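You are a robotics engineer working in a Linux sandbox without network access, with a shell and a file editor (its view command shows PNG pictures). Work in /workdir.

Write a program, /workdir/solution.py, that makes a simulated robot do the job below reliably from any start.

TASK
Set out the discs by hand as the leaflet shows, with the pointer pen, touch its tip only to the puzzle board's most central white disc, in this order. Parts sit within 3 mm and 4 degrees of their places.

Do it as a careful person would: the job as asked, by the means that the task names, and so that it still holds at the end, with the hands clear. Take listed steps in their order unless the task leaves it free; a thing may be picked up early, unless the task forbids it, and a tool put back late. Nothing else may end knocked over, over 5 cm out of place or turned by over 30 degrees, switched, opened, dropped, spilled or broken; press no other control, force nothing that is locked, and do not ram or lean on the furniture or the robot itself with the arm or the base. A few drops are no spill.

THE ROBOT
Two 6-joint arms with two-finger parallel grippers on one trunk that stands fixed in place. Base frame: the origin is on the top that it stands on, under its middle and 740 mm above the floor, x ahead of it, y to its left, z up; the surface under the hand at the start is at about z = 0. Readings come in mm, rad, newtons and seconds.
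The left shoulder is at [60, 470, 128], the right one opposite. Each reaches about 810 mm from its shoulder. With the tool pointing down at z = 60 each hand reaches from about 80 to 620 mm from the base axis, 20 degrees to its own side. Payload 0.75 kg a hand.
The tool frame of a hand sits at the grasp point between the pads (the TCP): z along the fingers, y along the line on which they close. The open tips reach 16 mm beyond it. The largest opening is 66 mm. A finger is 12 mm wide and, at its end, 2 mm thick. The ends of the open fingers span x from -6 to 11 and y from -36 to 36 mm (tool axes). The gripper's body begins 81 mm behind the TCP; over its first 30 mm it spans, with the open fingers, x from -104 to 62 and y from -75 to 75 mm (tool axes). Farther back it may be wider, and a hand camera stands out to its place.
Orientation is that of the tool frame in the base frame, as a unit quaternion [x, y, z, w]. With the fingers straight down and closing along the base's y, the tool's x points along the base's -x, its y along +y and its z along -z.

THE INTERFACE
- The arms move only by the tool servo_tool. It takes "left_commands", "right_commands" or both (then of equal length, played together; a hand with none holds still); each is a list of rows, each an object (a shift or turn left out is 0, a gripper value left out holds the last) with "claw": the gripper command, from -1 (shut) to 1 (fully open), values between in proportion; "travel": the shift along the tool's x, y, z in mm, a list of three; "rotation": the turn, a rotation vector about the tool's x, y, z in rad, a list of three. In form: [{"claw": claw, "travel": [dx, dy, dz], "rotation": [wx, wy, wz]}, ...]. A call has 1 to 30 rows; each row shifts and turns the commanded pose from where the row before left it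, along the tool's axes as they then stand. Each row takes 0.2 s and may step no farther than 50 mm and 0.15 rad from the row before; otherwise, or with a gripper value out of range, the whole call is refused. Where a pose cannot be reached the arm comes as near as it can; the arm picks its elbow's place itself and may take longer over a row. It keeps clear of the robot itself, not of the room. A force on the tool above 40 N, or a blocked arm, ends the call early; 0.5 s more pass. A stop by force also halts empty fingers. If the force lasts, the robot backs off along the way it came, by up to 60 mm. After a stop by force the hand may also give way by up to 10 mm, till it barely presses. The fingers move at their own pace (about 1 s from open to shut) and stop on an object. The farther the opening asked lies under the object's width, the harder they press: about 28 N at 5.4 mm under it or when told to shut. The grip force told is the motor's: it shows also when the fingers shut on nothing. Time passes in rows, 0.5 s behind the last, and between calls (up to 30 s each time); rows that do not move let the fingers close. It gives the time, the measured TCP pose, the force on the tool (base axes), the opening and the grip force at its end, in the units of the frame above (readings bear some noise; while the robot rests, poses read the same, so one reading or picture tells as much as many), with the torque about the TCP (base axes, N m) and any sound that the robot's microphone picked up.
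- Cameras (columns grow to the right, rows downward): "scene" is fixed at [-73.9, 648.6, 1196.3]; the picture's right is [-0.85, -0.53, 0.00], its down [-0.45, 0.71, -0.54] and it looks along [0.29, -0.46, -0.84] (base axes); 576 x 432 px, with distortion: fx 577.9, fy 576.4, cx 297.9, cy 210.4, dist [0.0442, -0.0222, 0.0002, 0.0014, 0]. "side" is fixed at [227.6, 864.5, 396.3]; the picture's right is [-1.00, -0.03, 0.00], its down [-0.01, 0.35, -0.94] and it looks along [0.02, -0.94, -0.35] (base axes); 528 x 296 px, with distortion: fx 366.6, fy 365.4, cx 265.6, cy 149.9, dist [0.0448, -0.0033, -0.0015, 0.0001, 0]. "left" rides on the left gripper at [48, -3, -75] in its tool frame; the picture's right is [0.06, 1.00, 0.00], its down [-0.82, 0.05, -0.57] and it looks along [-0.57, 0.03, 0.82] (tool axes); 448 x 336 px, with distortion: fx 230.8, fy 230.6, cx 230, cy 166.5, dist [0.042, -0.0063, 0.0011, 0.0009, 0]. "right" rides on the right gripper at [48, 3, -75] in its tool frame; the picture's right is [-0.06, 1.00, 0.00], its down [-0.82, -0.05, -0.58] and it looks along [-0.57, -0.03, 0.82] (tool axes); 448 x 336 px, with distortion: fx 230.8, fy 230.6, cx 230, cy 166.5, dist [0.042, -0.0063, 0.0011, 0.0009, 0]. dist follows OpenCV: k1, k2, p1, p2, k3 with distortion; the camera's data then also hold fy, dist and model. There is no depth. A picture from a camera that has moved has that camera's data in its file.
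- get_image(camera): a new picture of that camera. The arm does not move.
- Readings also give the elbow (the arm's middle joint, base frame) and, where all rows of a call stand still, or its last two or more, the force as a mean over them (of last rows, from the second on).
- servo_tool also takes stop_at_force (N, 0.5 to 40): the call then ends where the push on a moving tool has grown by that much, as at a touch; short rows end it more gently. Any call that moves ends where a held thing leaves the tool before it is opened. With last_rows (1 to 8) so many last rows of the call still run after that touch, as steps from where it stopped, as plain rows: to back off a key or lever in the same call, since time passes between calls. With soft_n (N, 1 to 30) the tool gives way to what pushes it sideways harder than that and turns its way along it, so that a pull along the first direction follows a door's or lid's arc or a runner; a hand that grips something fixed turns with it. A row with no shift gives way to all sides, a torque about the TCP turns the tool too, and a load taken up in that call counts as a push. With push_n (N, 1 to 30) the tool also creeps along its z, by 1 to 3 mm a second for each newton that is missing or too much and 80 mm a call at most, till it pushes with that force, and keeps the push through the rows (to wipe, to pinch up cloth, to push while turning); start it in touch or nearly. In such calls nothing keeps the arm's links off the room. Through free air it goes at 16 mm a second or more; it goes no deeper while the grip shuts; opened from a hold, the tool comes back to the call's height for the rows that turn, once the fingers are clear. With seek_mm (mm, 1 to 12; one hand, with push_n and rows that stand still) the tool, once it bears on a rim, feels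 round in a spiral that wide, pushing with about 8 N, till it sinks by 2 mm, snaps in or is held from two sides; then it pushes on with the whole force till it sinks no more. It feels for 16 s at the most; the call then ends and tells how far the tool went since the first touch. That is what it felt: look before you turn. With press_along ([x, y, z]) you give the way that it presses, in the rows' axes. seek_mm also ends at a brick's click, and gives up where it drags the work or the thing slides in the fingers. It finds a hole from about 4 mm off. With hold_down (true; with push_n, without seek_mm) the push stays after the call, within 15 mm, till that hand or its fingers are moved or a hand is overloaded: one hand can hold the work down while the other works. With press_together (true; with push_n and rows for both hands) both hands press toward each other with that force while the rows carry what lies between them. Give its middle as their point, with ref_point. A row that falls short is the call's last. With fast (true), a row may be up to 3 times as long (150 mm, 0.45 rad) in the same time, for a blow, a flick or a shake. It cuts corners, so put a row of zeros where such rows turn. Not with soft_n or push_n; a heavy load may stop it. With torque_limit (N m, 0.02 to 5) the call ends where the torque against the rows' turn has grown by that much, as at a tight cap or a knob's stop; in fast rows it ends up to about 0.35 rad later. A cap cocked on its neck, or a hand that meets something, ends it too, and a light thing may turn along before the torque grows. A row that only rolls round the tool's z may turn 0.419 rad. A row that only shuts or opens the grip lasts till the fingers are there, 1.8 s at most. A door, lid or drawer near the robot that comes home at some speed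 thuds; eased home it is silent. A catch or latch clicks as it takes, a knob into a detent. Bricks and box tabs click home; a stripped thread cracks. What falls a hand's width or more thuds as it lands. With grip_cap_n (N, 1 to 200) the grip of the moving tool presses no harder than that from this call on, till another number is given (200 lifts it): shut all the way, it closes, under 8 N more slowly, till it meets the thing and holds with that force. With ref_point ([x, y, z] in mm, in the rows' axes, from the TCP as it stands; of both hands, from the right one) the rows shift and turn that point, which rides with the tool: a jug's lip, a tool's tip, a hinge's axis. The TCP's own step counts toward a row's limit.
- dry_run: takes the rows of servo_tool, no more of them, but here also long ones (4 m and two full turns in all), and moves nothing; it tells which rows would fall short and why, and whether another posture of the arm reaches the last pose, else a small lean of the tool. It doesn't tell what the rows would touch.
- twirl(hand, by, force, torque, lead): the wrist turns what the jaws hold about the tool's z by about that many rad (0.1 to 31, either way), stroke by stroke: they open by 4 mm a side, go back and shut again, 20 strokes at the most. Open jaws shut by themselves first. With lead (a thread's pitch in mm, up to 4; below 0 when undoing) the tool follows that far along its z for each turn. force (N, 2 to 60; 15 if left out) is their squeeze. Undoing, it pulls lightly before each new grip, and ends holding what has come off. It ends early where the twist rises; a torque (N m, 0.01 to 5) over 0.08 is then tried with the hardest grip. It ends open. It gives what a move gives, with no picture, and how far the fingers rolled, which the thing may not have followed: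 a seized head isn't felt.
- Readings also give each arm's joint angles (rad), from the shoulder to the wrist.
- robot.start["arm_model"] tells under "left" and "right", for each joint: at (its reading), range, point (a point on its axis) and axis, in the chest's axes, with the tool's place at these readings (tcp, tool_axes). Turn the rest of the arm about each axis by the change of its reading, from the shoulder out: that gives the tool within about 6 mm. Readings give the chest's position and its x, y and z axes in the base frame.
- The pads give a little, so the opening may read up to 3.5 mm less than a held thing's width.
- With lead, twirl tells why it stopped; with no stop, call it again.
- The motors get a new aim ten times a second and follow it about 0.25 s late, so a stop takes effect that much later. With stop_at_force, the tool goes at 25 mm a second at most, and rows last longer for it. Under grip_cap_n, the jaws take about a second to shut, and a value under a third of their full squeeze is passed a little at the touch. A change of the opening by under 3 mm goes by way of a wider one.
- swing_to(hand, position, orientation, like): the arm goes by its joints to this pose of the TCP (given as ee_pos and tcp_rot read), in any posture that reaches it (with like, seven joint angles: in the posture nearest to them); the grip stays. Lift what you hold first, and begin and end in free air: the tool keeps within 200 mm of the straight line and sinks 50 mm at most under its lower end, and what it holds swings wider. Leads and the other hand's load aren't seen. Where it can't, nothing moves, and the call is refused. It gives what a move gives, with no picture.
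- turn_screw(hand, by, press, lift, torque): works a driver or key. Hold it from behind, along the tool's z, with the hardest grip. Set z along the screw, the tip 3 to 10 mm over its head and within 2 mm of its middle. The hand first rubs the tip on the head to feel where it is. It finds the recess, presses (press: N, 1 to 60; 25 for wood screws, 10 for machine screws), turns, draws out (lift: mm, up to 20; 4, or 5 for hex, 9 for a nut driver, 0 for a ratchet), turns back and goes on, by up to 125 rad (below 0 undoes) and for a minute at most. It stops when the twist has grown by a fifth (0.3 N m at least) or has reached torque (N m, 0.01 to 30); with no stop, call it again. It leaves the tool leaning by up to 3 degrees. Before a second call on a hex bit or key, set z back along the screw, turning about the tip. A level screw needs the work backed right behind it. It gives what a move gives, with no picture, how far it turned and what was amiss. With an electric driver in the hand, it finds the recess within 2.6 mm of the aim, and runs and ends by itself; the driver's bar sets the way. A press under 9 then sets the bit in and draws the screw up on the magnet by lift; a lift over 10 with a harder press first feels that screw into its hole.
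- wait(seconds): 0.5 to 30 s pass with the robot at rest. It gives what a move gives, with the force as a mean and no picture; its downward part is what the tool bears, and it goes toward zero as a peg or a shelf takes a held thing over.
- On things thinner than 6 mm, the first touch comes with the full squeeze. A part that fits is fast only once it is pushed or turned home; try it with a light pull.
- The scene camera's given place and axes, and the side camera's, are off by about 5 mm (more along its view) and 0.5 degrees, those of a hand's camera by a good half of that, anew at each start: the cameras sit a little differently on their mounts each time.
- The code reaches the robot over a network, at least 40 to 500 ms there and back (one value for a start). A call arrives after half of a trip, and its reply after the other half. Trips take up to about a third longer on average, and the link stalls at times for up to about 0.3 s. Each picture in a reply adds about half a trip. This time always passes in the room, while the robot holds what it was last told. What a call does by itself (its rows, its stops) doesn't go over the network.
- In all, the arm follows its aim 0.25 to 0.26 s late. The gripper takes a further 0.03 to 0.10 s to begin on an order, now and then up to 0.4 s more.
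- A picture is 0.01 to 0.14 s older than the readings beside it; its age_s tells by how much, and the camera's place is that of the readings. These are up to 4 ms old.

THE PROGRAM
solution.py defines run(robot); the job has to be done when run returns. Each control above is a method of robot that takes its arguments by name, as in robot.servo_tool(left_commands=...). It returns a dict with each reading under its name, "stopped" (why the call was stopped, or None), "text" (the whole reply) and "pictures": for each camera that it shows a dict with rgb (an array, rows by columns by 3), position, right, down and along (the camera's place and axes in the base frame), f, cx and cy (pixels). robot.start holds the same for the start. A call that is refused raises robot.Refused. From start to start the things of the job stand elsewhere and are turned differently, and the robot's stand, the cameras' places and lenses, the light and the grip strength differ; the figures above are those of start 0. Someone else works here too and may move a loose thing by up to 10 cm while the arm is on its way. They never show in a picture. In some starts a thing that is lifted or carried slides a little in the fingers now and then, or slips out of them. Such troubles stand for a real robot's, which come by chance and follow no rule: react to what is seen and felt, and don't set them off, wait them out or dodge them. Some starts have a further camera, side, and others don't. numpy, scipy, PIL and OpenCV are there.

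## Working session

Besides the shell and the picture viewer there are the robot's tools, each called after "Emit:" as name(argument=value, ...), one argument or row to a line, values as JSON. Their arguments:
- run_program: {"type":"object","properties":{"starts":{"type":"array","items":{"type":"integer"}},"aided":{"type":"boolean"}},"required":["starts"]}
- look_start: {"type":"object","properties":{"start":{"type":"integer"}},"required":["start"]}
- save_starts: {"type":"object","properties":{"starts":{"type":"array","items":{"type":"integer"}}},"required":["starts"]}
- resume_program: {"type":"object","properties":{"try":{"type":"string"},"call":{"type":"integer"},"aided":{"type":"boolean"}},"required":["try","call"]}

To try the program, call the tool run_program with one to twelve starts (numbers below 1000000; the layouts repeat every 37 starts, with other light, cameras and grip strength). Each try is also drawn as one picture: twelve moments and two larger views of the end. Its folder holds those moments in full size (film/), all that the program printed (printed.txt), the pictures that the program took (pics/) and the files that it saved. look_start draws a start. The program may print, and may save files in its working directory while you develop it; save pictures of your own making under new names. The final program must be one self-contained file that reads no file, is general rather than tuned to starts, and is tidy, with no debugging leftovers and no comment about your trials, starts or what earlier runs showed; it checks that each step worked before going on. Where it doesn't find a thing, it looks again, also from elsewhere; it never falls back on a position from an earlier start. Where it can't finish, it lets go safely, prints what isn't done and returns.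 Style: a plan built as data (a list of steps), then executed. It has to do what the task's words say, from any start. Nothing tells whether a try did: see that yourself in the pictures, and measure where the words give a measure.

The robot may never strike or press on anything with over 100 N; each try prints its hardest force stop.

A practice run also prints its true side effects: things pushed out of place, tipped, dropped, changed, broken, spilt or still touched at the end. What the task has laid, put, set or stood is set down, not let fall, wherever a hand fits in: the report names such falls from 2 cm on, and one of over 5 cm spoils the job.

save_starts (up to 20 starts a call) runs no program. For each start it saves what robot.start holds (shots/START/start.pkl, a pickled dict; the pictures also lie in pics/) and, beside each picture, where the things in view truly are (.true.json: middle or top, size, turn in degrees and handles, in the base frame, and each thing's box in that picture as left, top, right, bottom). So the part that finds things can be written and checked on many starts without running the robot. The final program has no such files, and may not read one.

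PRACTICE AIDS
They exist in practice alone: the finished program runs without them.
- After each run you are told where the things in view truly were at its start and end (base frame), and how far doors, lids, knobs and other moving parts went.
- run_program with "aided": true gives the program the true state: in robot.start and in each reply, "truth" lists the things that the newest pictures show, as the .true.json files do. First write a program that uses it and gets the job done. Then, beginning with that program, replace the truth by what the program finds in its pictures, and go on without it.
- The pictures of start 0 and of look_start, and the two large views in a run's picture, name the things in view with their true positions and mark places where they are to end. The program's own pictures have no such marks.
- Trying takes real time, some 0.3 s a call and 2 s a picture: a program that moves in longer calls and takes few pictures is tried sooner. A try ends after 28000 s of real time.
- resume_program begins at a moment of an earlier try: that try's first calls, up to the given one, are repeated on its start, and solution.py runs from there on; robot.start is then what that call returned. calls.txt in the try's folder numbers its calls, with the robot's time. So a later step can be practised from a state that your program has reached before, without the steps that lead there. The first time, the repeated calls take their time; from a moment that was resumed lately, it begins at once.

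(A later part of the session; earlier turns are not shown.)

View /workdir/runs/002_start1/pics/000_scene.png

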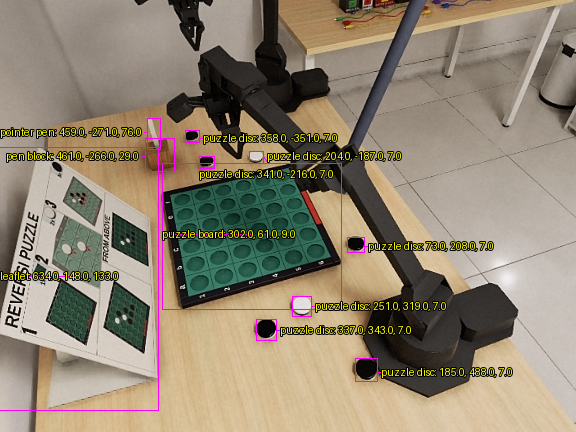

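```bash
cd /workdir; mkdir -p tmp; cat > tmp/surv.py <<'E'
import json,glob,pickle,numpy as np,cv2
for s in range(40):
    T={}
    for f in glob.glob(f'shots/{s}/pics/*.true.json'):
        for t in json.load(open(f))['things']:
            T[(t['name'],tuple(t['centre']))]=t
    d=pickle.load(open(f'shots/{s}/start.pkl','rb'))
    print(s,list(d['pictures']),d['left_ee_pos'],d['right_ee_pos'],d['pictures']['scene']['position'],d['pictures']['scene']['rgb'].shape,d['pictures']['left']['rgb'].shape,d['pictures']['left']['f'], d['arm_model']['left']['point'][1],d['chest position'])
    for k in sorted(T):
        t=T[k]
        if t['name']!='puzzle disc': print('    ',t['name'],t['centre'],t['size'],t['yaw'],t['tilt'], {a:b for a,b in t.items() if a not in('name','centre','size','yaw','tilt','box','foot_top_z')})
    print('     discs',[(int(t['centre'][0]),int(t['centre'][1]),int(t['centre'][2]),'W' if t['tilt']>90 else 'B') for t in T.values() if t['name']=='puzzle disc'], set(tuple(t['size']) for t in T.values() if t['name']=='puzzle disc'))
E
python3 tmp/surv.py
```

```text
0 ['scene', 'right', 'left', 'side'] [287.1, 1.3, 209.0] [363.2, -276.7, 238.5] [ -73.9  648.6 1196.3] (432, 576, 3) (336, 448, 3) 230.8 [60.0, 470.0, 0.0] [-0.1, 0.0, 127.9]
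     leaflet [664.0, 116.0, 133.0] [420.0, 193.0, 265.0] -92.0 0 {}
     pen block [338.0, -280.0, 29.0] [60.0, 60.0, 58.0] -93.0 0 {}
     pointer pen [336.0, -285.0, 76.0] [18.0, 12.0, 140.0] -93.0 2 {}
     puzzle board [345.0, 80.0, 9.0] [360.0, 360.0, 18.0] -90.0 0 {}
     discs [(258, -141, 7, 'W'), (206, 313, 7, 'B'), (302, 349, 7, 'W'), (212, -381, 7, 'B'), (437, 331, 7, 'B'), (346, -178, 7, 'B'), (46, 270, 7, 'B')] {(40.0, 40.0, 13.0)}
1 ['scene', 'right', 'left', 'side'] [287.2, -7.2, 209.0] [303.9, -288.2, 332.0] [409.6 762.  812.4] (432, 576, 3) (336, 448, 3) 230.8 [60.0, 470.0, 0.0] [0.1, 0.1, 128.0]
     leaflet [634.0, 148.0, 133.0] [420.0, 193.0, 265.0] -95.0 0 {}
     pen block [461.0, -266.0, 29.0] [60.0, 60.0, 58.0] -92.0 0 {}
     pointer pen [459.0, -271.0, 76.0] [18.0, 12.0, 140.0] -92.0 2 {}
     puzzle board [302.0, 61.0, 9.0] [360.0, 360.0, 18.0] -92.0 0 {}
     discs [(204, -187, 7, 'W'), (73, 208, 7, 'B'), (251, 319, 7, 'W'), (358, -351, 7, 'B'), (337, 343, 7, 'B'), (341, -216, 7, 'B'), (185, 488, 7, 'B')] {(40.0, 40.0, 13.0)}
2 ['scene', 'right', 'left', 'side'] [287.1, -9.9, 208.8] [340.5, -407.9, 312.0] [-111.2  493.2  769.4] (432, 576, 3) (336, 448, 3) 230.8 [60.0, 470.0, 0.0] [-0.1, 0.1, 128.0]
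     leaflet [702.0, 7.0, 133.0] [420.0, 193.0, 265.0] -92.0 0 {}
     pen block [416.0, -271.0, 29.0] [60.0, 60.0, 58.0] -92.0 0 {}
     pointer pen [415.0, -276.0, 76.0] [18.0, 12.0, 140.0] -92.0 2 {}
     puzzle board [390.0, -34.0, 9.0] [360.0, 360.0, 18.0] -89.0 0 {}
     discs [(186, -265, 7, 'W'), (307, 242, 7, 'B'), (371, 203, 7, 'W'), (344, -384, 7, 'B'), (409, 297, 7, 'B'), (288, -293, 7, 'B'), (286, 367, 7, 'B')] {(40.0, 40.0, 13.0)}
3 ['scene', 'right', 'left', 'side'] [396.6, 468.8, 281.0] [338.7, -364.8, 286.9] [-380.9  895.2  920.4] (432, 576, 3) (336, 448, 3) 230.8 [60.0, 470.0, 0.0] [0.1, -0.2, 127.8]
     pen block [359.0, -249.0, 29.0] [60.0, 60.0, 58.0] -110.0 0 {}
     pointer pen [356.0, -254.0, 76.0] [18.0, 12.0, 140.0] -110.0 2 {}
     puzzle board [249.0, 21.0, 9.0] [360.0, 360.0, 18.0] -91.0 0 {}
     discs [(164, -207, 7, 'W'), (157, 261, 7, 'B'), (256, 392, 7, 'W'), (206, -375, 7, 'B'), (318, 286, 7, 'B'), (237, -230, 7, 'B'), (12, 170, 7, 'B')] {(40.0, 40.0, 13.0)}
4 ['scene', 'right', 'left', 'side'] [342.5, 80.4, 209.7] [299.5, -186.9, 275.9] [ -239.5 -1130.4  1192.2] (432, 576, 3) (336, 448, 3) 230.8 [60.0, 470.0, 0.0] [-0.1, -0.1, 127.9]
     leaflet [665.0, 78.0, 133.0] [420.0, 193.0, 265.0] -88.0 0 {}
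     pen block [357.0, -309.0, 29.0] [60.0, 60.0, 58.0] -101.0 0 {}
     pointer pen [354.0, -314.0, 76.0] [18.0, 12.0, 140.0] -101.0 2 {}
     puzzle board [356.0, 98.0, 9.0] [360.0, 360.0, 18.0] -91.0 0 {}
     discs [(190, -177, 7, 'W'), (207, 393, 7, 'B'), (379, 440, 7, 'W'), (177, -311, 7, 'B'), (429, 353, 7, 'B'), (358, -200, 7, 'B'), (302, 492, 7, 'B')] {(40.0, 40.0, 13.0)}
5 ['scene', 'right', 'left', 'side'] [350.9, 25.9, 209.2] [403.0, -264.6, 211.5] [ 716.5 1418.7  987.7] (432, 576, 3) (336, 448, 3) 230.8 [60.0, 470.0, 0.0] [0.0, -0.1, 127.8]
     leaflet [718.0, -15.0, 133.0] [420.0, 193.0, 265.0] -89.0 0 {}
     pen block [475.0, -297.0, 29.0] [60.0, 60.0, 58.0] -69.0 0 {}
     pointer pen [475.0, -302.0, 76.0] [18.0, 12.0, 140.0] -69.0 2 {}
     puzzle board [393.0, 27.0, 9.0] [360.0, 360.0, 18.0] -92.0 0 {}
     discs [(267, -235, 7, 'W'), (193, 266, 7, 'B'), (440, 361, 7, 'W'), (112, -160, 7, 'B'), (353, 257, 7, 'B'), (455, -206, 7, 'B'), (183, 414, 7, 'B')] {(40.0, 40.0, 13.0)}
6 ['scene', 'right', 'left', 'side'] [350.7, 30.8, 208.8] [296.7, -191.5, 260.2] [ -2.7 655.9 815.5] (432, 576, 3) (336, 448, 3) 230.8 [60.0, 470.0, 0.0] [-0.0, 0.1, 128.2]
     leaflet [651.0, 35.0, 133.0] [420.0, 193.0, 265.0] -88.0 0 {}
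     pen block [384.0, -262.0, 29.0] [60.0, 60.0, 58.0] -116.0 0 {}
     pointer pen [380.0, -266.0, 76.0] [18.0, 12.0, 140.0] -116.0 2 {}
     puzzle board [343.0, 70.0, 9.0] [360.0, 360.0, 18.0] -88.0 0 {}
     discs [(178, -183, 7, 'W'), (104, 181, 7, 'B'), (401, 416, 7, 'W'), (28, -115, 7, 'B'), (384, 311, 7, 'B'), (274, -174, 7, 'B'), (260, 339, 7, 'B')] {(40.0, 40.0, 13.0)}
7 ['scene', 'right', 'left', 'side'] [350.8, 30.0, 209.0] [289.0, -204.0, 277.2] [601.  717.2 639.9] (432, 576, 3) (336, 448, 3) 230.8 [60.0, 470.0, 0.0] [0.1, 0.0, 127.9]
     leaflet [713.0, 4.0, 133.0] [420.0, 193.0, 265.0] -89.0 0 {}
     pen block [462.0, -282.0, 29.0] [60.0, 60.0, 58.0] -104.0 0 {}
     pointer pen [459.0, -287.0, 76.0] [18.0, 12.0, 140.0] -104.0 2 {}
     puzzle board [408.0, 33.0, 9.0] [360.0, 360.0, 18.0] -90.0 0 {}
     discs [(157, -148, 7, 'W'), (164, 306, 7, 'B'), (312, 253, 7, 'W'), (361, -315, 7, 'B'), (476, 304, 7, 'B'), (300, -198, 7, 'B'), (252, 271, 7, 'B')] {(40.0, 40.0, 13.0)}
8 ['scene', 'right', 'left', 'side'] [287.2, -4.2, 208.7] [331.7, -385.6, 330.3] [-572.8  830.4 1362.4] (432, 576, 3) (336, 448, 3) 230.8 [60.0, 470.0, 0.0] [-0.0, -0.1, 127.9]
     leaflet [605.0, 17.0, 133.0] [420.0, 193.0, 265.0] -92.0 0 {}
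     pen block [389.0, -372.0, 29.0] [60.0, 60.0, 58.0] -114.0 0 {}
     pointer pen [386.0, -376.0, 76.0] [18.0, 12.0, 140.0] -114.0 2 {}
     puzzle board [292.0, -26.0, 9.0] [360.0, 360.0, 18.0] -88.0 0 {}
     discs [(118, -258, 7, 'W'), (40, 106, 7, 'B'), (211, 279, 7, 'W'), (271, -417, 7, 'B'), (347, 206, 7, 'B'), (301, -273, 7, 'B'), (-5, 209, 7, 'B')] {(40.0, 40.0, 13.0)}
9 ['scene', 'right', 'left', 'side'] [288.0, -4.8, 209.1] [369.9, -426.7, 302.9] [-221.7  597.1 1220.4] (432, 576, 3) (336, 448, 3) 230.8 [60.0, 470.0, 0.0] [-0.1, -0.0, 128.0]
     leaflet [685.0, 32.0, 133.0] [420.0, 193.0, 265.0] -83.0 0 {}
     pen block [396.0, -346.0, 29.0] [60.0, 60.0, 58.0] -121.0 0 {}
     pointer pen [392.0, -349.0, 76.0] [18.0, 12.0, 140.0] -121.0 2 {}
     puzzle board [359.0, 60.0, 9.0] [360.0, 360.0, 18.0] -92.0 0 {}
     discs [(174, -190, 7, 'W'), (120, 269, 7, 'B'), (387, 414, 7, 'W'), (122, -295, 7, 'B'), (452, 285, 7, 'B'), (287, -200, 7, 'B'), (180, 387, 7, 'B')] {(40.0, 40.0, 13.0)}
10 ['scene', 'right', 'left', 'side'] [341.9, 83.0, 210.0] [284.5, -210.6, 288.5] [ -48.5  750.7 1148.9] (432, 576, 3) (336, 448, 3) 230.8 [60.0, 470.0, 0.0] [-0.1, -0.0, 127.9]
     leaflet [631.0, 102.0, 133.0] [420.0, 193.0, 265.0] -96.0 0 {}
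     pen block [355.0, -255.0, 29.0] [60.0, 60.0, 58.0] -73.0 0 {}
     pointer pen [355.0, -260.0, 76.0] [18.0, 12.0, 140.0] -73.0 2 {}
     puzzle board [310.0, 72.0, 9.0] [360.0, 360.0, 18.0] -88.0 0 {}
     discs [(188, -192, 7, 'W'), (230, 309, 7, 'B'), (156, 351, 7, 'W'), (216, -347, 7, 'B'), (370, 372, 7, 'B'), (374, -167, 7, 'B'), (256, 422, 7, 'B')] {(40.0, 40.0, 13.0)}
11 ['scene', 'right', 'left', 'side'] [394.6, 468.6, 202.1] [330.8, -305.3, 310.1] [ 718.4 -545.2  726. ] (432, 576, 3) (336, 448, 3) 230.8 [60.0, 470.0, 0.0] [0.0, -0.1, 127.9]
     pen block [408.0, -347.0, 29.0] [60.0, 60.0, 58.0] -91.0 0 {}
     pointer pen [406.0, -352.0, 76.0] [18.0, 12.0, 140.0] -91.0 2 {}
     puzzle board [366.0, 23.0, 9.0] [360.0, 360.0, 18.0] -90.0 0 {}
     discs [(292, -211, 7, 'W'), (244, 275, 7, 'B'), (314, 263, 7, 'W'), (196, -350, 7, 'B'), (382, 340, 7, 'B'), (492, -232, 7, 'B'), (184, 432, 7, 'B')] {(40.0, 40.0, 13.0)}
12 ['scene', 'right', 'left', 'side'] [396.6, 470.0, 275.2] [335.7, -430.9, 281.7] [-213.9  716.7 1162.1] (432, 576, 3) (336, 448, 3) 230.8 [60.0, 470.0, 0.0] [0.1, -0.2, 128.2]
     pen block [458.0, -315.0, 29.0] [60.0, 60.0, 58.0] -84.0 0 {}
     pointer pen [457.0, -320.0, 76.0] [18.0, 12.0, 140.0] -84.0 2 {}
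     puzzle board [347.0, -76.0, 9.0] [360.0, 360.0, 18.0] -90.0 0 {}
     discs [(254, -317, 7, 'W'), (186, 151, 7, 'B'), (436, 227, 7, 'W'), (339, -421, 7, 'B'), (451, 149, 7, 'B'), (385, -313, 7, 'B'), (223, 316, 7, 'B')] {(40.0, 40.0, 13.0)}
13 ['scene', 'right', 'left', 'side'] [342.1, 82.6, 209.6] [341.5, -306.7, 296.3] [-222.7 -411.   786.3] (432, 576, 3) (336, 448, 3) 230.8 [60.0, 470.0, 0.0] [0.1, 0.1, 128.0]
     leaflet [718.0, 30.0, 133.0] [420.0, 193.0, 265.0] -91.0 0 {}
     pen block [496.0, -287.0, 29.0] [60.0, 60.0, 58.0] -69.0 0 {}
     pointer pen [497.0, -292.0, 76.0] [18.0, 12.0, 140.0] -69.0 2 {}
     puzzle board [356.0, 90.0, 9.0] [360.0, 360.0, 18.0] -91.0 0 {}
     discs [(277, -189, 7, 'W'), (129, 288, 7, 'B'), (340, 418, 7, 'W'), (221, -311, 7, 'B'), (481, 341, 7, 'B'), (355, -185, 7, 'B'), (258, 344, 7, 'B')] {(40.0, 40.0, 13.0)}
14 ['scene', 'right', 'left', 'side'] [347.6, 55.5, 209.4] [295.9, -193.2, 264.3] [-479.   856.3 1425.7] (432, 576, 3) (336, 448, 3) 230.8 [60.0, 470.0, 0.0] [0.1, 0.0, 127.8]
     leaflet [624.0, 182.0, 133.0] [420.0, 193.0, 265.0] -86.0 0 {}
     pen block [369.0, -272.0, 29.0] [60.0, 60.0, 58.0] -108.0 0 {}
     pointer pen [366.0, -277.0, 76.0] [18.0, 12.0, 140.0] -108.0 2 {}
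     puzzle board [296.0, 76.0, 9.0] [360.0, 360.0, 18.0] -93.0 0 {}
     discs [(233, -168, 7, 'W'), (292, 335, 7, 'B'), (388, 447, 7, 'W'), (116, -202, 7, 'B'), (387, 337, 7, 'B'), (393, -168, 7, 'B'), (220, 476, 7, 'B')] {(40.0, 40.0, 13.0)}
15 ['scene', 'right', 'left', 'side'] [287.2, -3.9, 208.5] [313.5, -344.5, 252.6] [-292.1  802.3  963.9] (432, 576, 3) (336, 448, 3) 230.8 [60.0, 470.0, 0.0] [0.1, 0.1, 128.1]
     leaflet [617.0, -122.0, 133.0] [420.0, 193.0, 265.0] -89.0 0 {}
     pen block [288.0, -374.0, 29.0] [60.0, 60.0, 58.0] -66.0 0 {}
     pointer pen [289.0, -379.0, 76.0] [18.0, 12.0, 140.0] -66.0 2 {}
     puzzle board [285.0, 9.0, 9.0] [360.0, 360.0, 18.0] -92.0 0 {}
     discs [(84, -238, 7, 'W'), (152, 295, 7, 'B'), (296, 349, 7, 'W'), (74, -335, 7, 'B'), (290, 259, 7, 'B'), (317, -277, 7, 'B'), (64, 313, 7, 'B')] {(40.0, 40.0, 13.0)}
16 ['scene', 'right', 'left', 'side'] [280.8, 68.7, 266.2] [324.1, -264.7, 263.8] [-293.2 -387.   794.9] (432, 576, 3) (336, 448, 3) 230.8 [60.0, 470.0, 0.0] [0.1, 0.0, 128.0]
     leaflet [631.0, 150.0, 133.0] [420.0, 193.0, 265.0] -92.0 0 {}
     pen block [457.0, -288.0, 29.0] [60.0, 60.0, 58.0] -56.0 0 {}
     pointer pen [459.0, -293.0, 76.0] [18.0, 12.0, 140.0] -56.0 2 {}
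     puzzle board [304.0, 94.0, 9.0] [360.0, 360.0, 18.0] -96.0 0 {}
     discs [(158, -163, 7, 'W'), (135, 339, 7, 'B'), (315, 458, 7, 'W'), (238, -286, 7, 'B'), (452, 386, 7, 'B'), (247, -142, 7, 'B'), (288, 400, 7, 'B')] {(40.0, 40.0, 13.0)}
17 ['scene', 'right', 'left', 'side'] [287.6, 7.9, 208.8] [322.1, -267.4, 269.2] [-102.3 -380.3  854.9] (432, 576, 3) (336, 448, 3) 230.8 [60.0, 470.0, 0.0] [-0.2, -0.0, 128.0]
     leaflet [621.0, 31.0, 133.0] [420.0, 193.0, 265.0] -91.0 0 {}
     pen block [365.0, -225.0, 29.0] [60.0, 60.0, 58.0] -76.0 0 {}
     pointer pen [365.0, -230.0, 76.0] [18.0, 12.0, 140.0] -76.0 2 {}
     puzzle board [311.0, 25.0, 9.0] [360.0, 360.0, 18.0] -88.0 0 {}
     discs [(83, -209, 7, 'W'), (145, 271, 7, 'B'), (299, 374, 7, 'W'), (90, -287, 7, 'B'), (397, 289, 7, 'B'), (188, -239, 7, 'B'), (198, 354, 7, 'B')] {(40.0, 40.0, 13.0)}
18 ['scene', 'right', 'left', 'side'] [281.5, 65.9, 263.7] [416.7, -358.2, 243.3] [-265.5 -716.7 1007.1] (432, 576, 3) (336, 448, 3) 230.8 [60.0, 470.0, 0.0] [-0.1, -0.1, 127.9]
     leaflet [662.0, 94.0, 133.0] [420.0, 193.0, 265.0] -87.0 0 {}
     pen block [229.0, -242.0, 29.0] [60.0, 60.0, 58.0] -87.0 0 {}
     pointer pen [227.0, -247.0, 76.0] [18.0, 12.0, 140.0] -87.0 2 {}
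     puzzle board [343.0, 86.0, 9.0] [360.0, 360.0, 18.0] -89.0 0 {}
     discs [(170, -161, 7, 'W'), (304, 340, 7, 'B'), (345, 464, 7, 'W'), (91, -272, 7, 'B'), (442, 347, 7, 'B'), (312, -167, 7, 'B'), (36, 336, 7, 'B')] {(40.0, 40.0, 13.0)}
19 ['scene', 'right', 'left', 'side'] [286.8, 15.1, 209.3] [361.7, -252.9, 211.7] [-621.4 1299.5 1017. ] (432, 576, 3) (336, 448, 3) 230.8 [60.0, 470.0, 0.0] [0.1, 0.1, 127.9]
     leaflet [655.0, 48.0, 133.0] [420.0, 193.0, 265.0] -89.0 0 {}
     pen block [427.0, -300.0, 29.0] [60.0, 60.0, 58.0] -101.0 0 {}
     pointer pen [425.0, -305.0, 76.0] [18.0, 12.0, 140.0] -101.0 2 {}
     puzzle board [355.0, 91.0, 9.0] [360.0, 360.0, 18.0] -90.0 0 {}
     discs [(148, -141, 7, 'W'), (30, 250, 7, 'B'), (341, 393, 7, 'W'), (330, -319, 7, 'B'), (388, 320, 7, 'B'), (265, -175, 7, 'B'), (268, 458, 7, 'B')] {(40.0, 40.0, 13.0)}
20 ['scene', 'right', 'left', 'side'] [344.4, 72.6, 209.0] [375.9, -292.7, 240.3] [-208.  -480.2  743.3] (432, 576, 3) (336, 448, 3) 230.8 [60.0, 470.0, 0.0] [-0.0, -0.1, 128.0]
     leaflet [655.0, 48.0, 133.0] [420.0, 193.0, 265.0] -86.0 0 {}
     pen block [354.0, -248.0, 29.0] [60.0, 60.0, 58.0] -96.0 0 {}
     pointer pen [352.0, -253.0, 76.0] [18.0, 12.0, 140.0] -96.0 2 {}
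     puzzle board [298.0, 84.0, 9.0] [360.0, 360.0, 18.0] -90.0 0 {}
     discs [(154, -162, 7, 'W'), (184, 356, 7, 'B'), (365, 393, 7, 'W'), (46, -291, 7, 'B'), (424, 321, 7, 'B'), (268, -213, 7, 'B'), (45, 293, 7, 'B')] {(40.0, 40.0, 13.0)}
21 ['scene', 'right', 'left', 'side'] [349.0, 45.8, 209.1] [281.5, -214.2, 291.6] [-236.4 -674.1 1151.8] (432, 576, 3) (336, 448, 3) 230.8 [60.0, 470.0, 0.0] [0.1, 0.1, 128.0]
     leaflet [667.0, 33.0, 133.0] [420.0, 193.0, 265.0] -91.0 0 {}
     pen block [463.0, -228.0, 29.0] [60.0, 60.0, 58.0] -63.0 0 {}
     pointer pen [464.0, -234.0, 76.0] [18.0, 12.0, 140.0] -63.0 2 {}
     puzzle board [355.0, 107.0, 9.0] [360.0, 360.0, 18.0] -91.0 0 {}
     discs [(136, -135, 7, 'W'), (61, 216, 7, 'B'), (370, 400, 7, 'W'), (173, -369, 7, 'B'), (295, 342, 7, 'B'), (206, -166, 7, 'B'), (196, 402, 7, 'B')] {(40.0, 40.0, 13.0)}
22 ['scene', 'right', 'left', 'side'] [287.0, 13.9, 208.3] [400.8, -443.4, 247.3] [419.  737.8 626.7] (432, 576, 3) (336, 448, 3) 230.8 [60.0, 470.0, 0.0] [0.0, -0.1, 128.2]
     leaflet [669.0, 11.0, 133.0] [420.0, 193.0, 265.0] -89.0 0 {}
     pen block [446.0, -317.0, 29.0] [60.0, 60.0, 58.0] -88.0 0 {}
     pointer pen [444.0, -323.0, 76.0] [18.0, 12.0, 140.0] -88.0 2 {}
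     puzzle board [354.0, 30.0, 9.0] [360.0, 360.0, 18.0] -89.0 0 {}
     discs [(82, -93, 7, 'W'), (275, 299, 7, 'B'), (184, 331, 7, 'W'), (35, -307, 7, 'B'), (441, 330, 7, 'B'), (298, -217, 7, 'B'), (46, 271, 7, 'B')] {(40.0, 40.0, 13.0)}
23 ['scene', 'right', 'left', 'side'] [286.8, 12.3, 209.1] [275.9, -222.0, 297.6] [ 573.7 -718.7  667.1] (432, 576, 3) (336, 448, 3) 230.8 [60.0, 470.0, 0.0] [-0.1, 0.1, 127.9]
     leaflet [698.0, 29.0, 133.0] [420.0, 193.0, 265.0] -85.0 0 {}
     pen block [433.0, -279.0, 29.0] [60.0, 60.0, 58.0] -62.0 0 {}
     pointer pen [434.0, -285.0, 76.0] [18.0, 12.0, 140.0] -62.0 2 {}
     puzzle board [359.0, 33.0, 9.0] [360.0, 360.0, 18.0] -82.0 0 {}
     discs [(275, -224, 7, 'W'), (234, 325, 7, 'B'), (406, 380, 7, 'W'), (453, -361, 7, 'B'), (397, 297, 7, 'B'), (340, -239, 7, 'B'), (387, 483, 7, 'B')] {(40.0, 40.0, 13.0)}
24 ['scene', 'right', 'left', 'side'] [350.3, 37.1, 208.7] [328.2, -258.5, 258.5] [-426.6 -414.3  767.6] (432, 576, 3) (336, 448, 3) 230.8 [60.0, 470.0, 0.0] [0.0, 0.1, 128.1]
     leaflet [651.0, 162.0, 133.0] [420.0, 193.0, 265.0] -95.0 0 {}
     pen block [420.0, -248.0, 29.0] [60.0, 60.0, 58.0] -91.0 0 {}
     pointer pen [419.0, -254.0, 76.0] [18.0, 12.0, 140.0] -91.0 2 {}
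     puzzle board [335.0, 72.0, 9.0] [360.0, 360.0, 18.0] -91.0 0 {}
     discs [(158, -155, 7, 'W'), (13, 211, 7, 'B'), (340, 395, 7, 'W'), (177, -297, 7, 'B'), (256, 328, 7, 'B'), (284, -163, 7, 'B'), (105, 285, 7, 'B')] {(40.0, 40.0, 13.0)}
25 ['scene', 'right', 'left', 'side'] [396.2, 469.9, 294.0] [343.0, -463.2, 301.3] [-115.9 1188.1 1373.6] (432, 576, 3) (336, 448, 3) 230.8 [60.0, 470.0, 0.0] [-0.0, -0.0, 127.9]
     pen block [263.0, -356.0, 29.0] [60.0, 60.0, 58.0] -53.0 0 {}
     pointer pen [265.0, -361.0, 76.0] [18.0, 12.0, 140.0] -53.0 2 {}
     puzzle board [361.0, -18.0, 9.0] [360.0, 360.0, 18.0] -90.0 0 {}
     discs [(249, -246, 7, 'W'), (228, 235, 7, 'B'), (443, 358, 7, 'W'), (450, -457, 7, 'B'), (354, 209, 7, 'B'), (428, -280, 7, 'B'), (288, 362, 7, 'B')] {(40.0, 40.0, 13.0)}
26 ['scene', 'right', 'left', 'side'] [405.5, 579.0, 197.0] [308.4, -366.4, 302.0] [-115.6  997.2 1093.2] (432, 576, 3) (336, 448, 3) 230.8 [60.0, 470.0, 0.0] [0.1, 0.0, 128.0]
     pen block [354.0, -337.0, 29.0] [60.0, 60.0, 58.0] -88.0 0 {}
     pointer pen [352.0, -342.0, 76.0] [18.0, 12.0, 140.0] -88.0 2 {}
     puzzle board [267.0, 38.0, 9.0] [360.0, 360.0, 18.0] -83.0 0 {}
     discs [(247, -284, 7, 'W'), (160, 343, 7, 'B'), (330, 379, 7, 'W'), (129, -354, 7, 'B'), (243, 354, 7, 'B'), (207, -212, 7, 'B'), (318, 499, 7, 'B')] {(40.0, 40.0, 13.0)}
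27 ['scene', 'right', 'left', 'side'] [287.8, 6.2, 209.0] [359.7, -317.6, 251.8] [-208.4 -356.4  845.9] (432, 576, 3) (336, 448, 3) 230.8 [60.0, 470.0, 0.0] [0.1, -0.1, 127.8]
     leaflet [665.0, 103.0, 133.0] [420.0, 193.0, 265.0] -92.0 0 {}
     pen block [433.0, -258.0, 29.0] [60.0, 60.0, 58.0] -82.0 0 {}
     pointer pen [433.0, -263.0, 76.0] [18.0, 12.0, 140.0] -82.0 2 {}
     puzzle board [339.0, 63.0, 9.0] [360.0, 360.0, 18.0] -90.0 0 {}
     discs [(224, -173, 7, 'W'), (93, 277, 7, 'B'), (268, 407, 7, 'W'), (168, -289, 7, 'B'), (348, 312, 7, 'B'), (305, -210, 7, 'B'), (162, 350, 7, 'B')] {(40.0, 40.0, 13.0)}
28 ['scene', 'right', 'left', 'side'] [287.3, 7.0, 209.1] [325.7, -262.4, 269.9] [ 86.2 631.3 920.6] (432, 576, 3) (336, 448, 3) 230.8 [60.0, 470.0, 0.0] [-0.1, 0.1, 128.2]
     leaflet [660.0, 188.0, 133.0] [420.0, 193.0, 265.0] -91.0 0 {}
     pen block [289.0, -266.0, 29.0] [60.0, 60.0, 58.0] -121.0 0 {}
     pointer pen [286.0, -270.0, 76.0] [18.0, 12.0, 140.0] -121.0 2 {}
     puzzle board [345.0, 80.0, 9.0] [360.0, 360.0, 18.0] -90.0 0 {}
     discs [(89, -76, 7, 'W'), (51, 179, 7, 'B'), (315, 407, 7, 'W'), (143, -197, 7, 'B'), (434, 306, 7, 'B'), (227, -158, 7, 'B'), (-21, 237, 7, 'B')] {(40.0, 40.0, 13.0)}
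29 ['scene', 'right', 'left', 'side'] [349.3, 43.6, 210.4] [324.1, -371.6, 331.1] [-435.  1253.5  962.4] (432, 576, 3) (336, 448, 3) 230.8 [60.0, 470.0, 0.0] [0.1, 0.0, 127.8]
     leaflet [709.0, 23.0, 133.0] [420.0, 193.0, 265.0] -90.0 0 {}
     pen block [431.0, -344.0, 29.0] [60.0, 60.0, 58.0] -85.0 0 {}
     pointer pen [429.0, -349.0, 76.0] [18.0, 12.0, 140.0] -85.0 2 {}
     puzzle board [398.0, 18.0, 9.0] [360.0, 360.0, 18.0] -87.0 0 {}
     discs [(140, -92, 7, 'W'), (260, 258, 7, 'B'), (331, 257, 7, 'W'), (173, -260, 7, 'B'), (475, 350, 7, 'B'), (276, -218, 7, 'B'), (329, 407, 7, 'B')] {(40.0, 40.0, 13.0)}
30 ['scene', 'right', 'left', 'side'] [287.1, 12.7, 209.0] [326.5, -370.5, 337.3] [ 429.1 1336.9 1126.5] (432, 576, 3) (336, 448, 3) 230.8 [60.0, 470.0, 0.0] [0.1, 0.0, 127.9]
     leaflet [698.0, 41.0, 133.0] [420.0, 193.0, 265.0] -90.0 0 {}
     pen block [529.0, -345.0, 29.0] [60.0, 60.0, 58.0] -75.0 0 {}
     pointer pen [529.0, -351.0, 76.0] [18.0, 12.0, 140.0] -75.0 2 {}
     puzzle board [395.0, -20.0, 9.0] [360.0, 360.0, 18.0] -90.0 0 {}
     discs [(149, -175, 7, 'W'), (209, 264, 7, 'B'), (434, 339, 7, 'W'), (220, -257, 7, 'B'), (367, 210, 7, 'B'), (424, -292, 7, 'B'), (330, 316, 7, 'B')] {(40.0, 40.0, 13.0)}
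31 ['scene', 'right', 'left', 'side'] [394.8, 471.4, 201.9] [295.1, -375.8, 304.2] [ -484.5 -1049.9  1285.1] (432, 576, 3) (336, 448, 3) 230.8 [60.0, 470.0, 0.0] [0.2, -0.0, 128.1]
     pen block [425.0, -381.0, 29.0] [60.0, 60.0, 58.0] -75.0 0 {}
     pointer pen [425.0, -386.0, 76.0] [18.0, 12.0, 140.0] -75.0 2 {}
     puzzle board [396.0, -50.0, 9.0] [360.0, 360.0, 18.0] -176.0 0 {}
     discs [(213, -340, 7, 'W'), (237, 184, 7, 'B'), (469, 308, 7, 'W'), (253, -466, 7, 'B'), (406, 202, 7, 'B'), (395, -304, 7, 'B'), (333, 298, 7, 'B')] {(40.0, 40.0, 13.0)}
32 ['scene', 'right', 'left', 'side'] [351.4, 31.8, 213.6] [414.9, -406.0, 239.0] [ -541.7 -1103.4  1108.6] (432, 576, 3) (336, 448, 3) 230.8 [60.0, 470.0, 0.0] [0.0, 0.2, 127.9]
     leaflet [606.0, -40.0, 133.0] [420.0, 193.0, 265.0] -94.0 0 {}
     pen block [394.0, -356.0, 29.0] [60.0, 60.0, 58.0] -96.0 0 {}
     pointer pen [392.0, -361.0, 76.0] [18.0, 12.0, 140.0] -96.0 2 {}
     puzzle board [284.0, 43.0, 9.0] [360.0, 360.0, 18.0] 4.0 0 {}
     discs [(266, -283, 7, 'W'), (216, 289, 7, 'B'), (215, 363, 7, 'W'), (193, -272, 7, 'B'), (374, 303, 7, 'B'), (412, -218, 7, 'B'), (118, 328, 7, 'B')] {(40.0, 40.0, 13.0)}
33 ['scene', 'right', 'left', 'side'] [351.0, 24.2, 208.1] [354.1, -327.5, 276.0] [-163.7 -474.7  851.5] (432, 576, 3) (336, 448, 3) 230.8 [60.0, 470.0, 0.0] [0.0, -0.1, 128.0]
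     leaflet [655.0, 153.0, 133.0] [420.0, 193.0, 265.0] -88.0 0 {}
     pen block [373.0, -288.0, 29.0] [60.0, 60.0, 58.0] -60.0 0 {}
     pointer pen [374.0, -293.0, 76.0] [18.0, 12.0, 140.0] -60.0 2 {}
     puzzle board [337.0, 69.0, 9.0] [360.0, 360.0, 18.0] -85.0 0 {}
     discs [(184, -165, 7, 'W'), (88, 268, 7, 'B'), (162, 356, 7, 'W'), (223, -273, 7, 'B'), (446, 344, 7, 'B'), (291, -203, 7, 'B'), (82, 353, 7, 'B')] {(40.0, 40.0, 13.0)}
34 ['scene', 'right', 'left', 'side'] [287.4, -2.7, 209.1] [363.9, -365.4, 247.3] [-135.4  567.8  890.2] (432, 576, 3) (336, 448, 3) 230.8 [60.0, 470.0, 0.0] [-0.1, -0.0, 128.0]
     leaflet [618.0, 11.0, 133.0] [420.0, 193.0, 265.0] -92.0 0 {}
     pen block [361.0, -238.0, 29.0] [60.0, 60.0, 58.0] -111.0 0 {}
     pointer pen [358.0, -243.0, 76.0] [18.0, 12.0, 140.0] -111.0 2 {}
     puzzle board [257.0, 26.0, 9.0] [360.0, 360.0, 18.0] -86.0 0 {}
     discs [(81, -218, 7, 'W'), (16, 316, 7, 'B'), (190, 360, 7, 'W'), (160, -349, 7, 'B'), (274, 280, 7, 'B'), (264, -226, 7, 'B'), (289, 411, 7, 'B')] {(40.0, 40.0, 13.0)}
35 ['scene', 'right', 'left', 'side'] [396.2, 468.7, 274.2] [351.7, -396.9, 281.5] [-83.7 593.  902.6] (432, 576, 3) (336, 448, 3) 230.8 [60.0, 470.0, 0.0] [-0.0, -0.1, 127.9]
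     leaflet [560.0, -111.0, 133.0] [420.0, 193.0, 265.0] -94.0 0 {}
     pen block [282.0, -430.0, 29.0] [60.0, 60.0, 58.0] -83.0 0 {}
     pointer pen [281.0, -435.0, 76.0] [18.0, 12.0, 140.0] -83.0 2 {}
     puzzle board [245.0, -80.0, 9.0] [360.0, 360.0, 18.0] -89.0 0 {}
     discs [(-3, -248, 7, 'W'), (156, 162, 7, 'B'), (224, 234, 7, 'W'), (208, -469, 7, 'B'), (235, 152, 7, 'B'), (218, -318, 7, 'B'), (28, 156, 7, 'B')] {(40.0, 40.0, 13.0)}
36 ['scene', 'right', 'left', 'side'] [287.5, -8.1, 209.2] [262.7, -382.6, 242.7] [468.6 707.4 650.6] (432, 576, 3) (336, 448, 3) 230.8 [60.0, 470.0, 0.0] [0.1, -0.3, 128.1]
     leaflet [654.0, -64.0, 133.0] [420.0, 193.0, 265.0] -86.0 0 {}
     pen block [424.0, -335.0, 29.0] [60.0, 60.0, 58.0] -118.0 0 {}
     pointer pen [420.0, -338.0, 76.0] [18.0, 12.0, 140.0] -118.0 2 {}
     puzzle board [339.0, -21.0, 9.0] [360.0, 360.0, 18.0] -92.0 0 {}
     discs [(207, -299, 7, 'W'), (190, 268, 7, 'B'), (365, 349, 7, 'W'), (303, -476, 7, 'B'), (405, 222, 7, 'B'), (339, -304, 7, 'B'), (236, 356, 7, 'B')] {(40.0, 40.0, 13.0)}
37 ['scene', 'right', 'left', 'side'] [287.1, 12.6, 209.1] [306.7, -285.3, 324.1] [-118.4  852.8 1008.2] (432, 576, 3) (336, 448, 3) 230.8 [60.0, 470.0, 0.0] [0.0, -0.0, 128.0]
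     leaflet [664.0, 116.0, 133.0] [420.0, 193.0, 265.0] -92.0 0 {}
     pen block [338.0, -280.0, 29.0] [60.0, 60.0, 58.0] -93.0 0 {}
     pointer pen [336.0, -285.0, 76.0] [18.0, 12.0, 140.0] -93.0 2 {}
     puzzle board [345.0, 80.0, 9.0] [360.0, 360.0, 18.0] -90.0 0 {}
     discs [(258, -141, 7, 'W'), (206, 313, 7, 'B'), (302, 349, 7, 'W'), (212, -381, 7, 'B'), (437, 331, 7, 'B'), (346, -178, 7, 'B'), (45, 270, 7, 'B')] {(40.0, 40.0, 13.0)}
38 ['scene', 'right', 'left', 'side'] [351.5, 25.0, 208.9] [397.4, -398.9, 268.3] [-214.7  953.5 1047.7] (432, 576, 3) (336, 448, 3) 230.8 [60.0, 470.0, 0.0] [-0.2, -0.1, 127.9]
     leaflet [634.0, 148.0, 133.0] [420.0, 193.0, 265.0] -95.0 0 {}
     pen block [461.0, -266.0, 29.0] [60.0, 60.0, 58.0] -92.0 0 {}
     pointer pen [459.0, -271.0, 76.0] [18.0, 12.0, 140.0] -92.0 2 {}
     puzzle board [302.0, 61.0, 9.0] [360.0, 360.0, 18.0] -92.0 0 {}
     discs [(204, -187, 7, 'W'), (73, 208, 7, 'B'), (251, 319, 7, 'W'), (358, -351, 7, 'B'), (337, 343, 7, 'B'), (341, -216, 7, 'B'), (185, 488, 7, 'B')] {(40.0, 40.0, 13.0)}
39 ['scene', 'right', 'left', 'side'] [287.1, -4.4, 208.9] [269.8, -229.3, 310.1] [ 673.6 -404.1  892.7] (432, 576, 3) (336, 448, 3) 230.8 [60.0, 470.0, 0.0] [-0.1, -0.1, 128.0]
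     leaflet [702.0, 7.0, 133.0] [420.0, 193.0, 265.0] -92.0 0 {}
     pen block [416.0, -271.0, 29.0] [60.0, 60.0, 58.0] -92.0 0 {}
     pointer pen [415.0, -276.0, 76.0] [18.0, 12.0, 140.0] -92.0 2 {}
     puzzle board [390.0, -34.0, 9.0] [360.0, 360.0, 18.0] -89.0 0 {}
     discs [(186, -265, 7, 'W'), (307, 242, 7, 'B'), (371, 203, 7, 'W'), (344, -384, 7, 'B'), (409, 298, 7, 'B'), (288, -293, 7, 'B'), (286, 367, 7, 'B')] {(40.0, 40.0, 13.0)}
```

```bash
cd /workdir; cat > tmp/mont.py <<'E'
import cv2,numpy as np,sys
def mont(files,out,cols=3,scale=1):
    ims=[cv2.imread(f) if isinstance(f,str) else f for f in files]
    ims=[cv2.resize(i,None,fx=scale,fy=scale,interpolation=cv2.INTER_CUBIC if scale>1 else cv2.INTER_AREA) for i in ims]
    h=max(i.shape[0] for i in ims);w=max(i.shape[1] for i in ims)
    rows=(len(ims)+cols-1)//cols
    M=np.zeros((rows*h,cols*w,3),np.uint8)
    for k,i in enumerate(ims):
        M[k//cols*h:k//cols*h+i.shape[0],k%cols*w:k%cols*w+i.shape[1]]=i
    cv2.imwrite(out,M)
if __name__=='__main__':
    mont(sys.argv[4:],sys.argv[1],int(sys.argv[2]),float(sys.argv[3]))
E
python3 tmp/mont.py tmp/m.png 3 1 shots/{0,2,3,4,5,6,7,8,9}/pics/000_scene.png; python3 tmp/mont.py tmp/m2.png 4 1 shots/{0,1,2,3,4,5,6,7,8,9,10,11}/pics/000_left.png
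```

```text
(no output)
```

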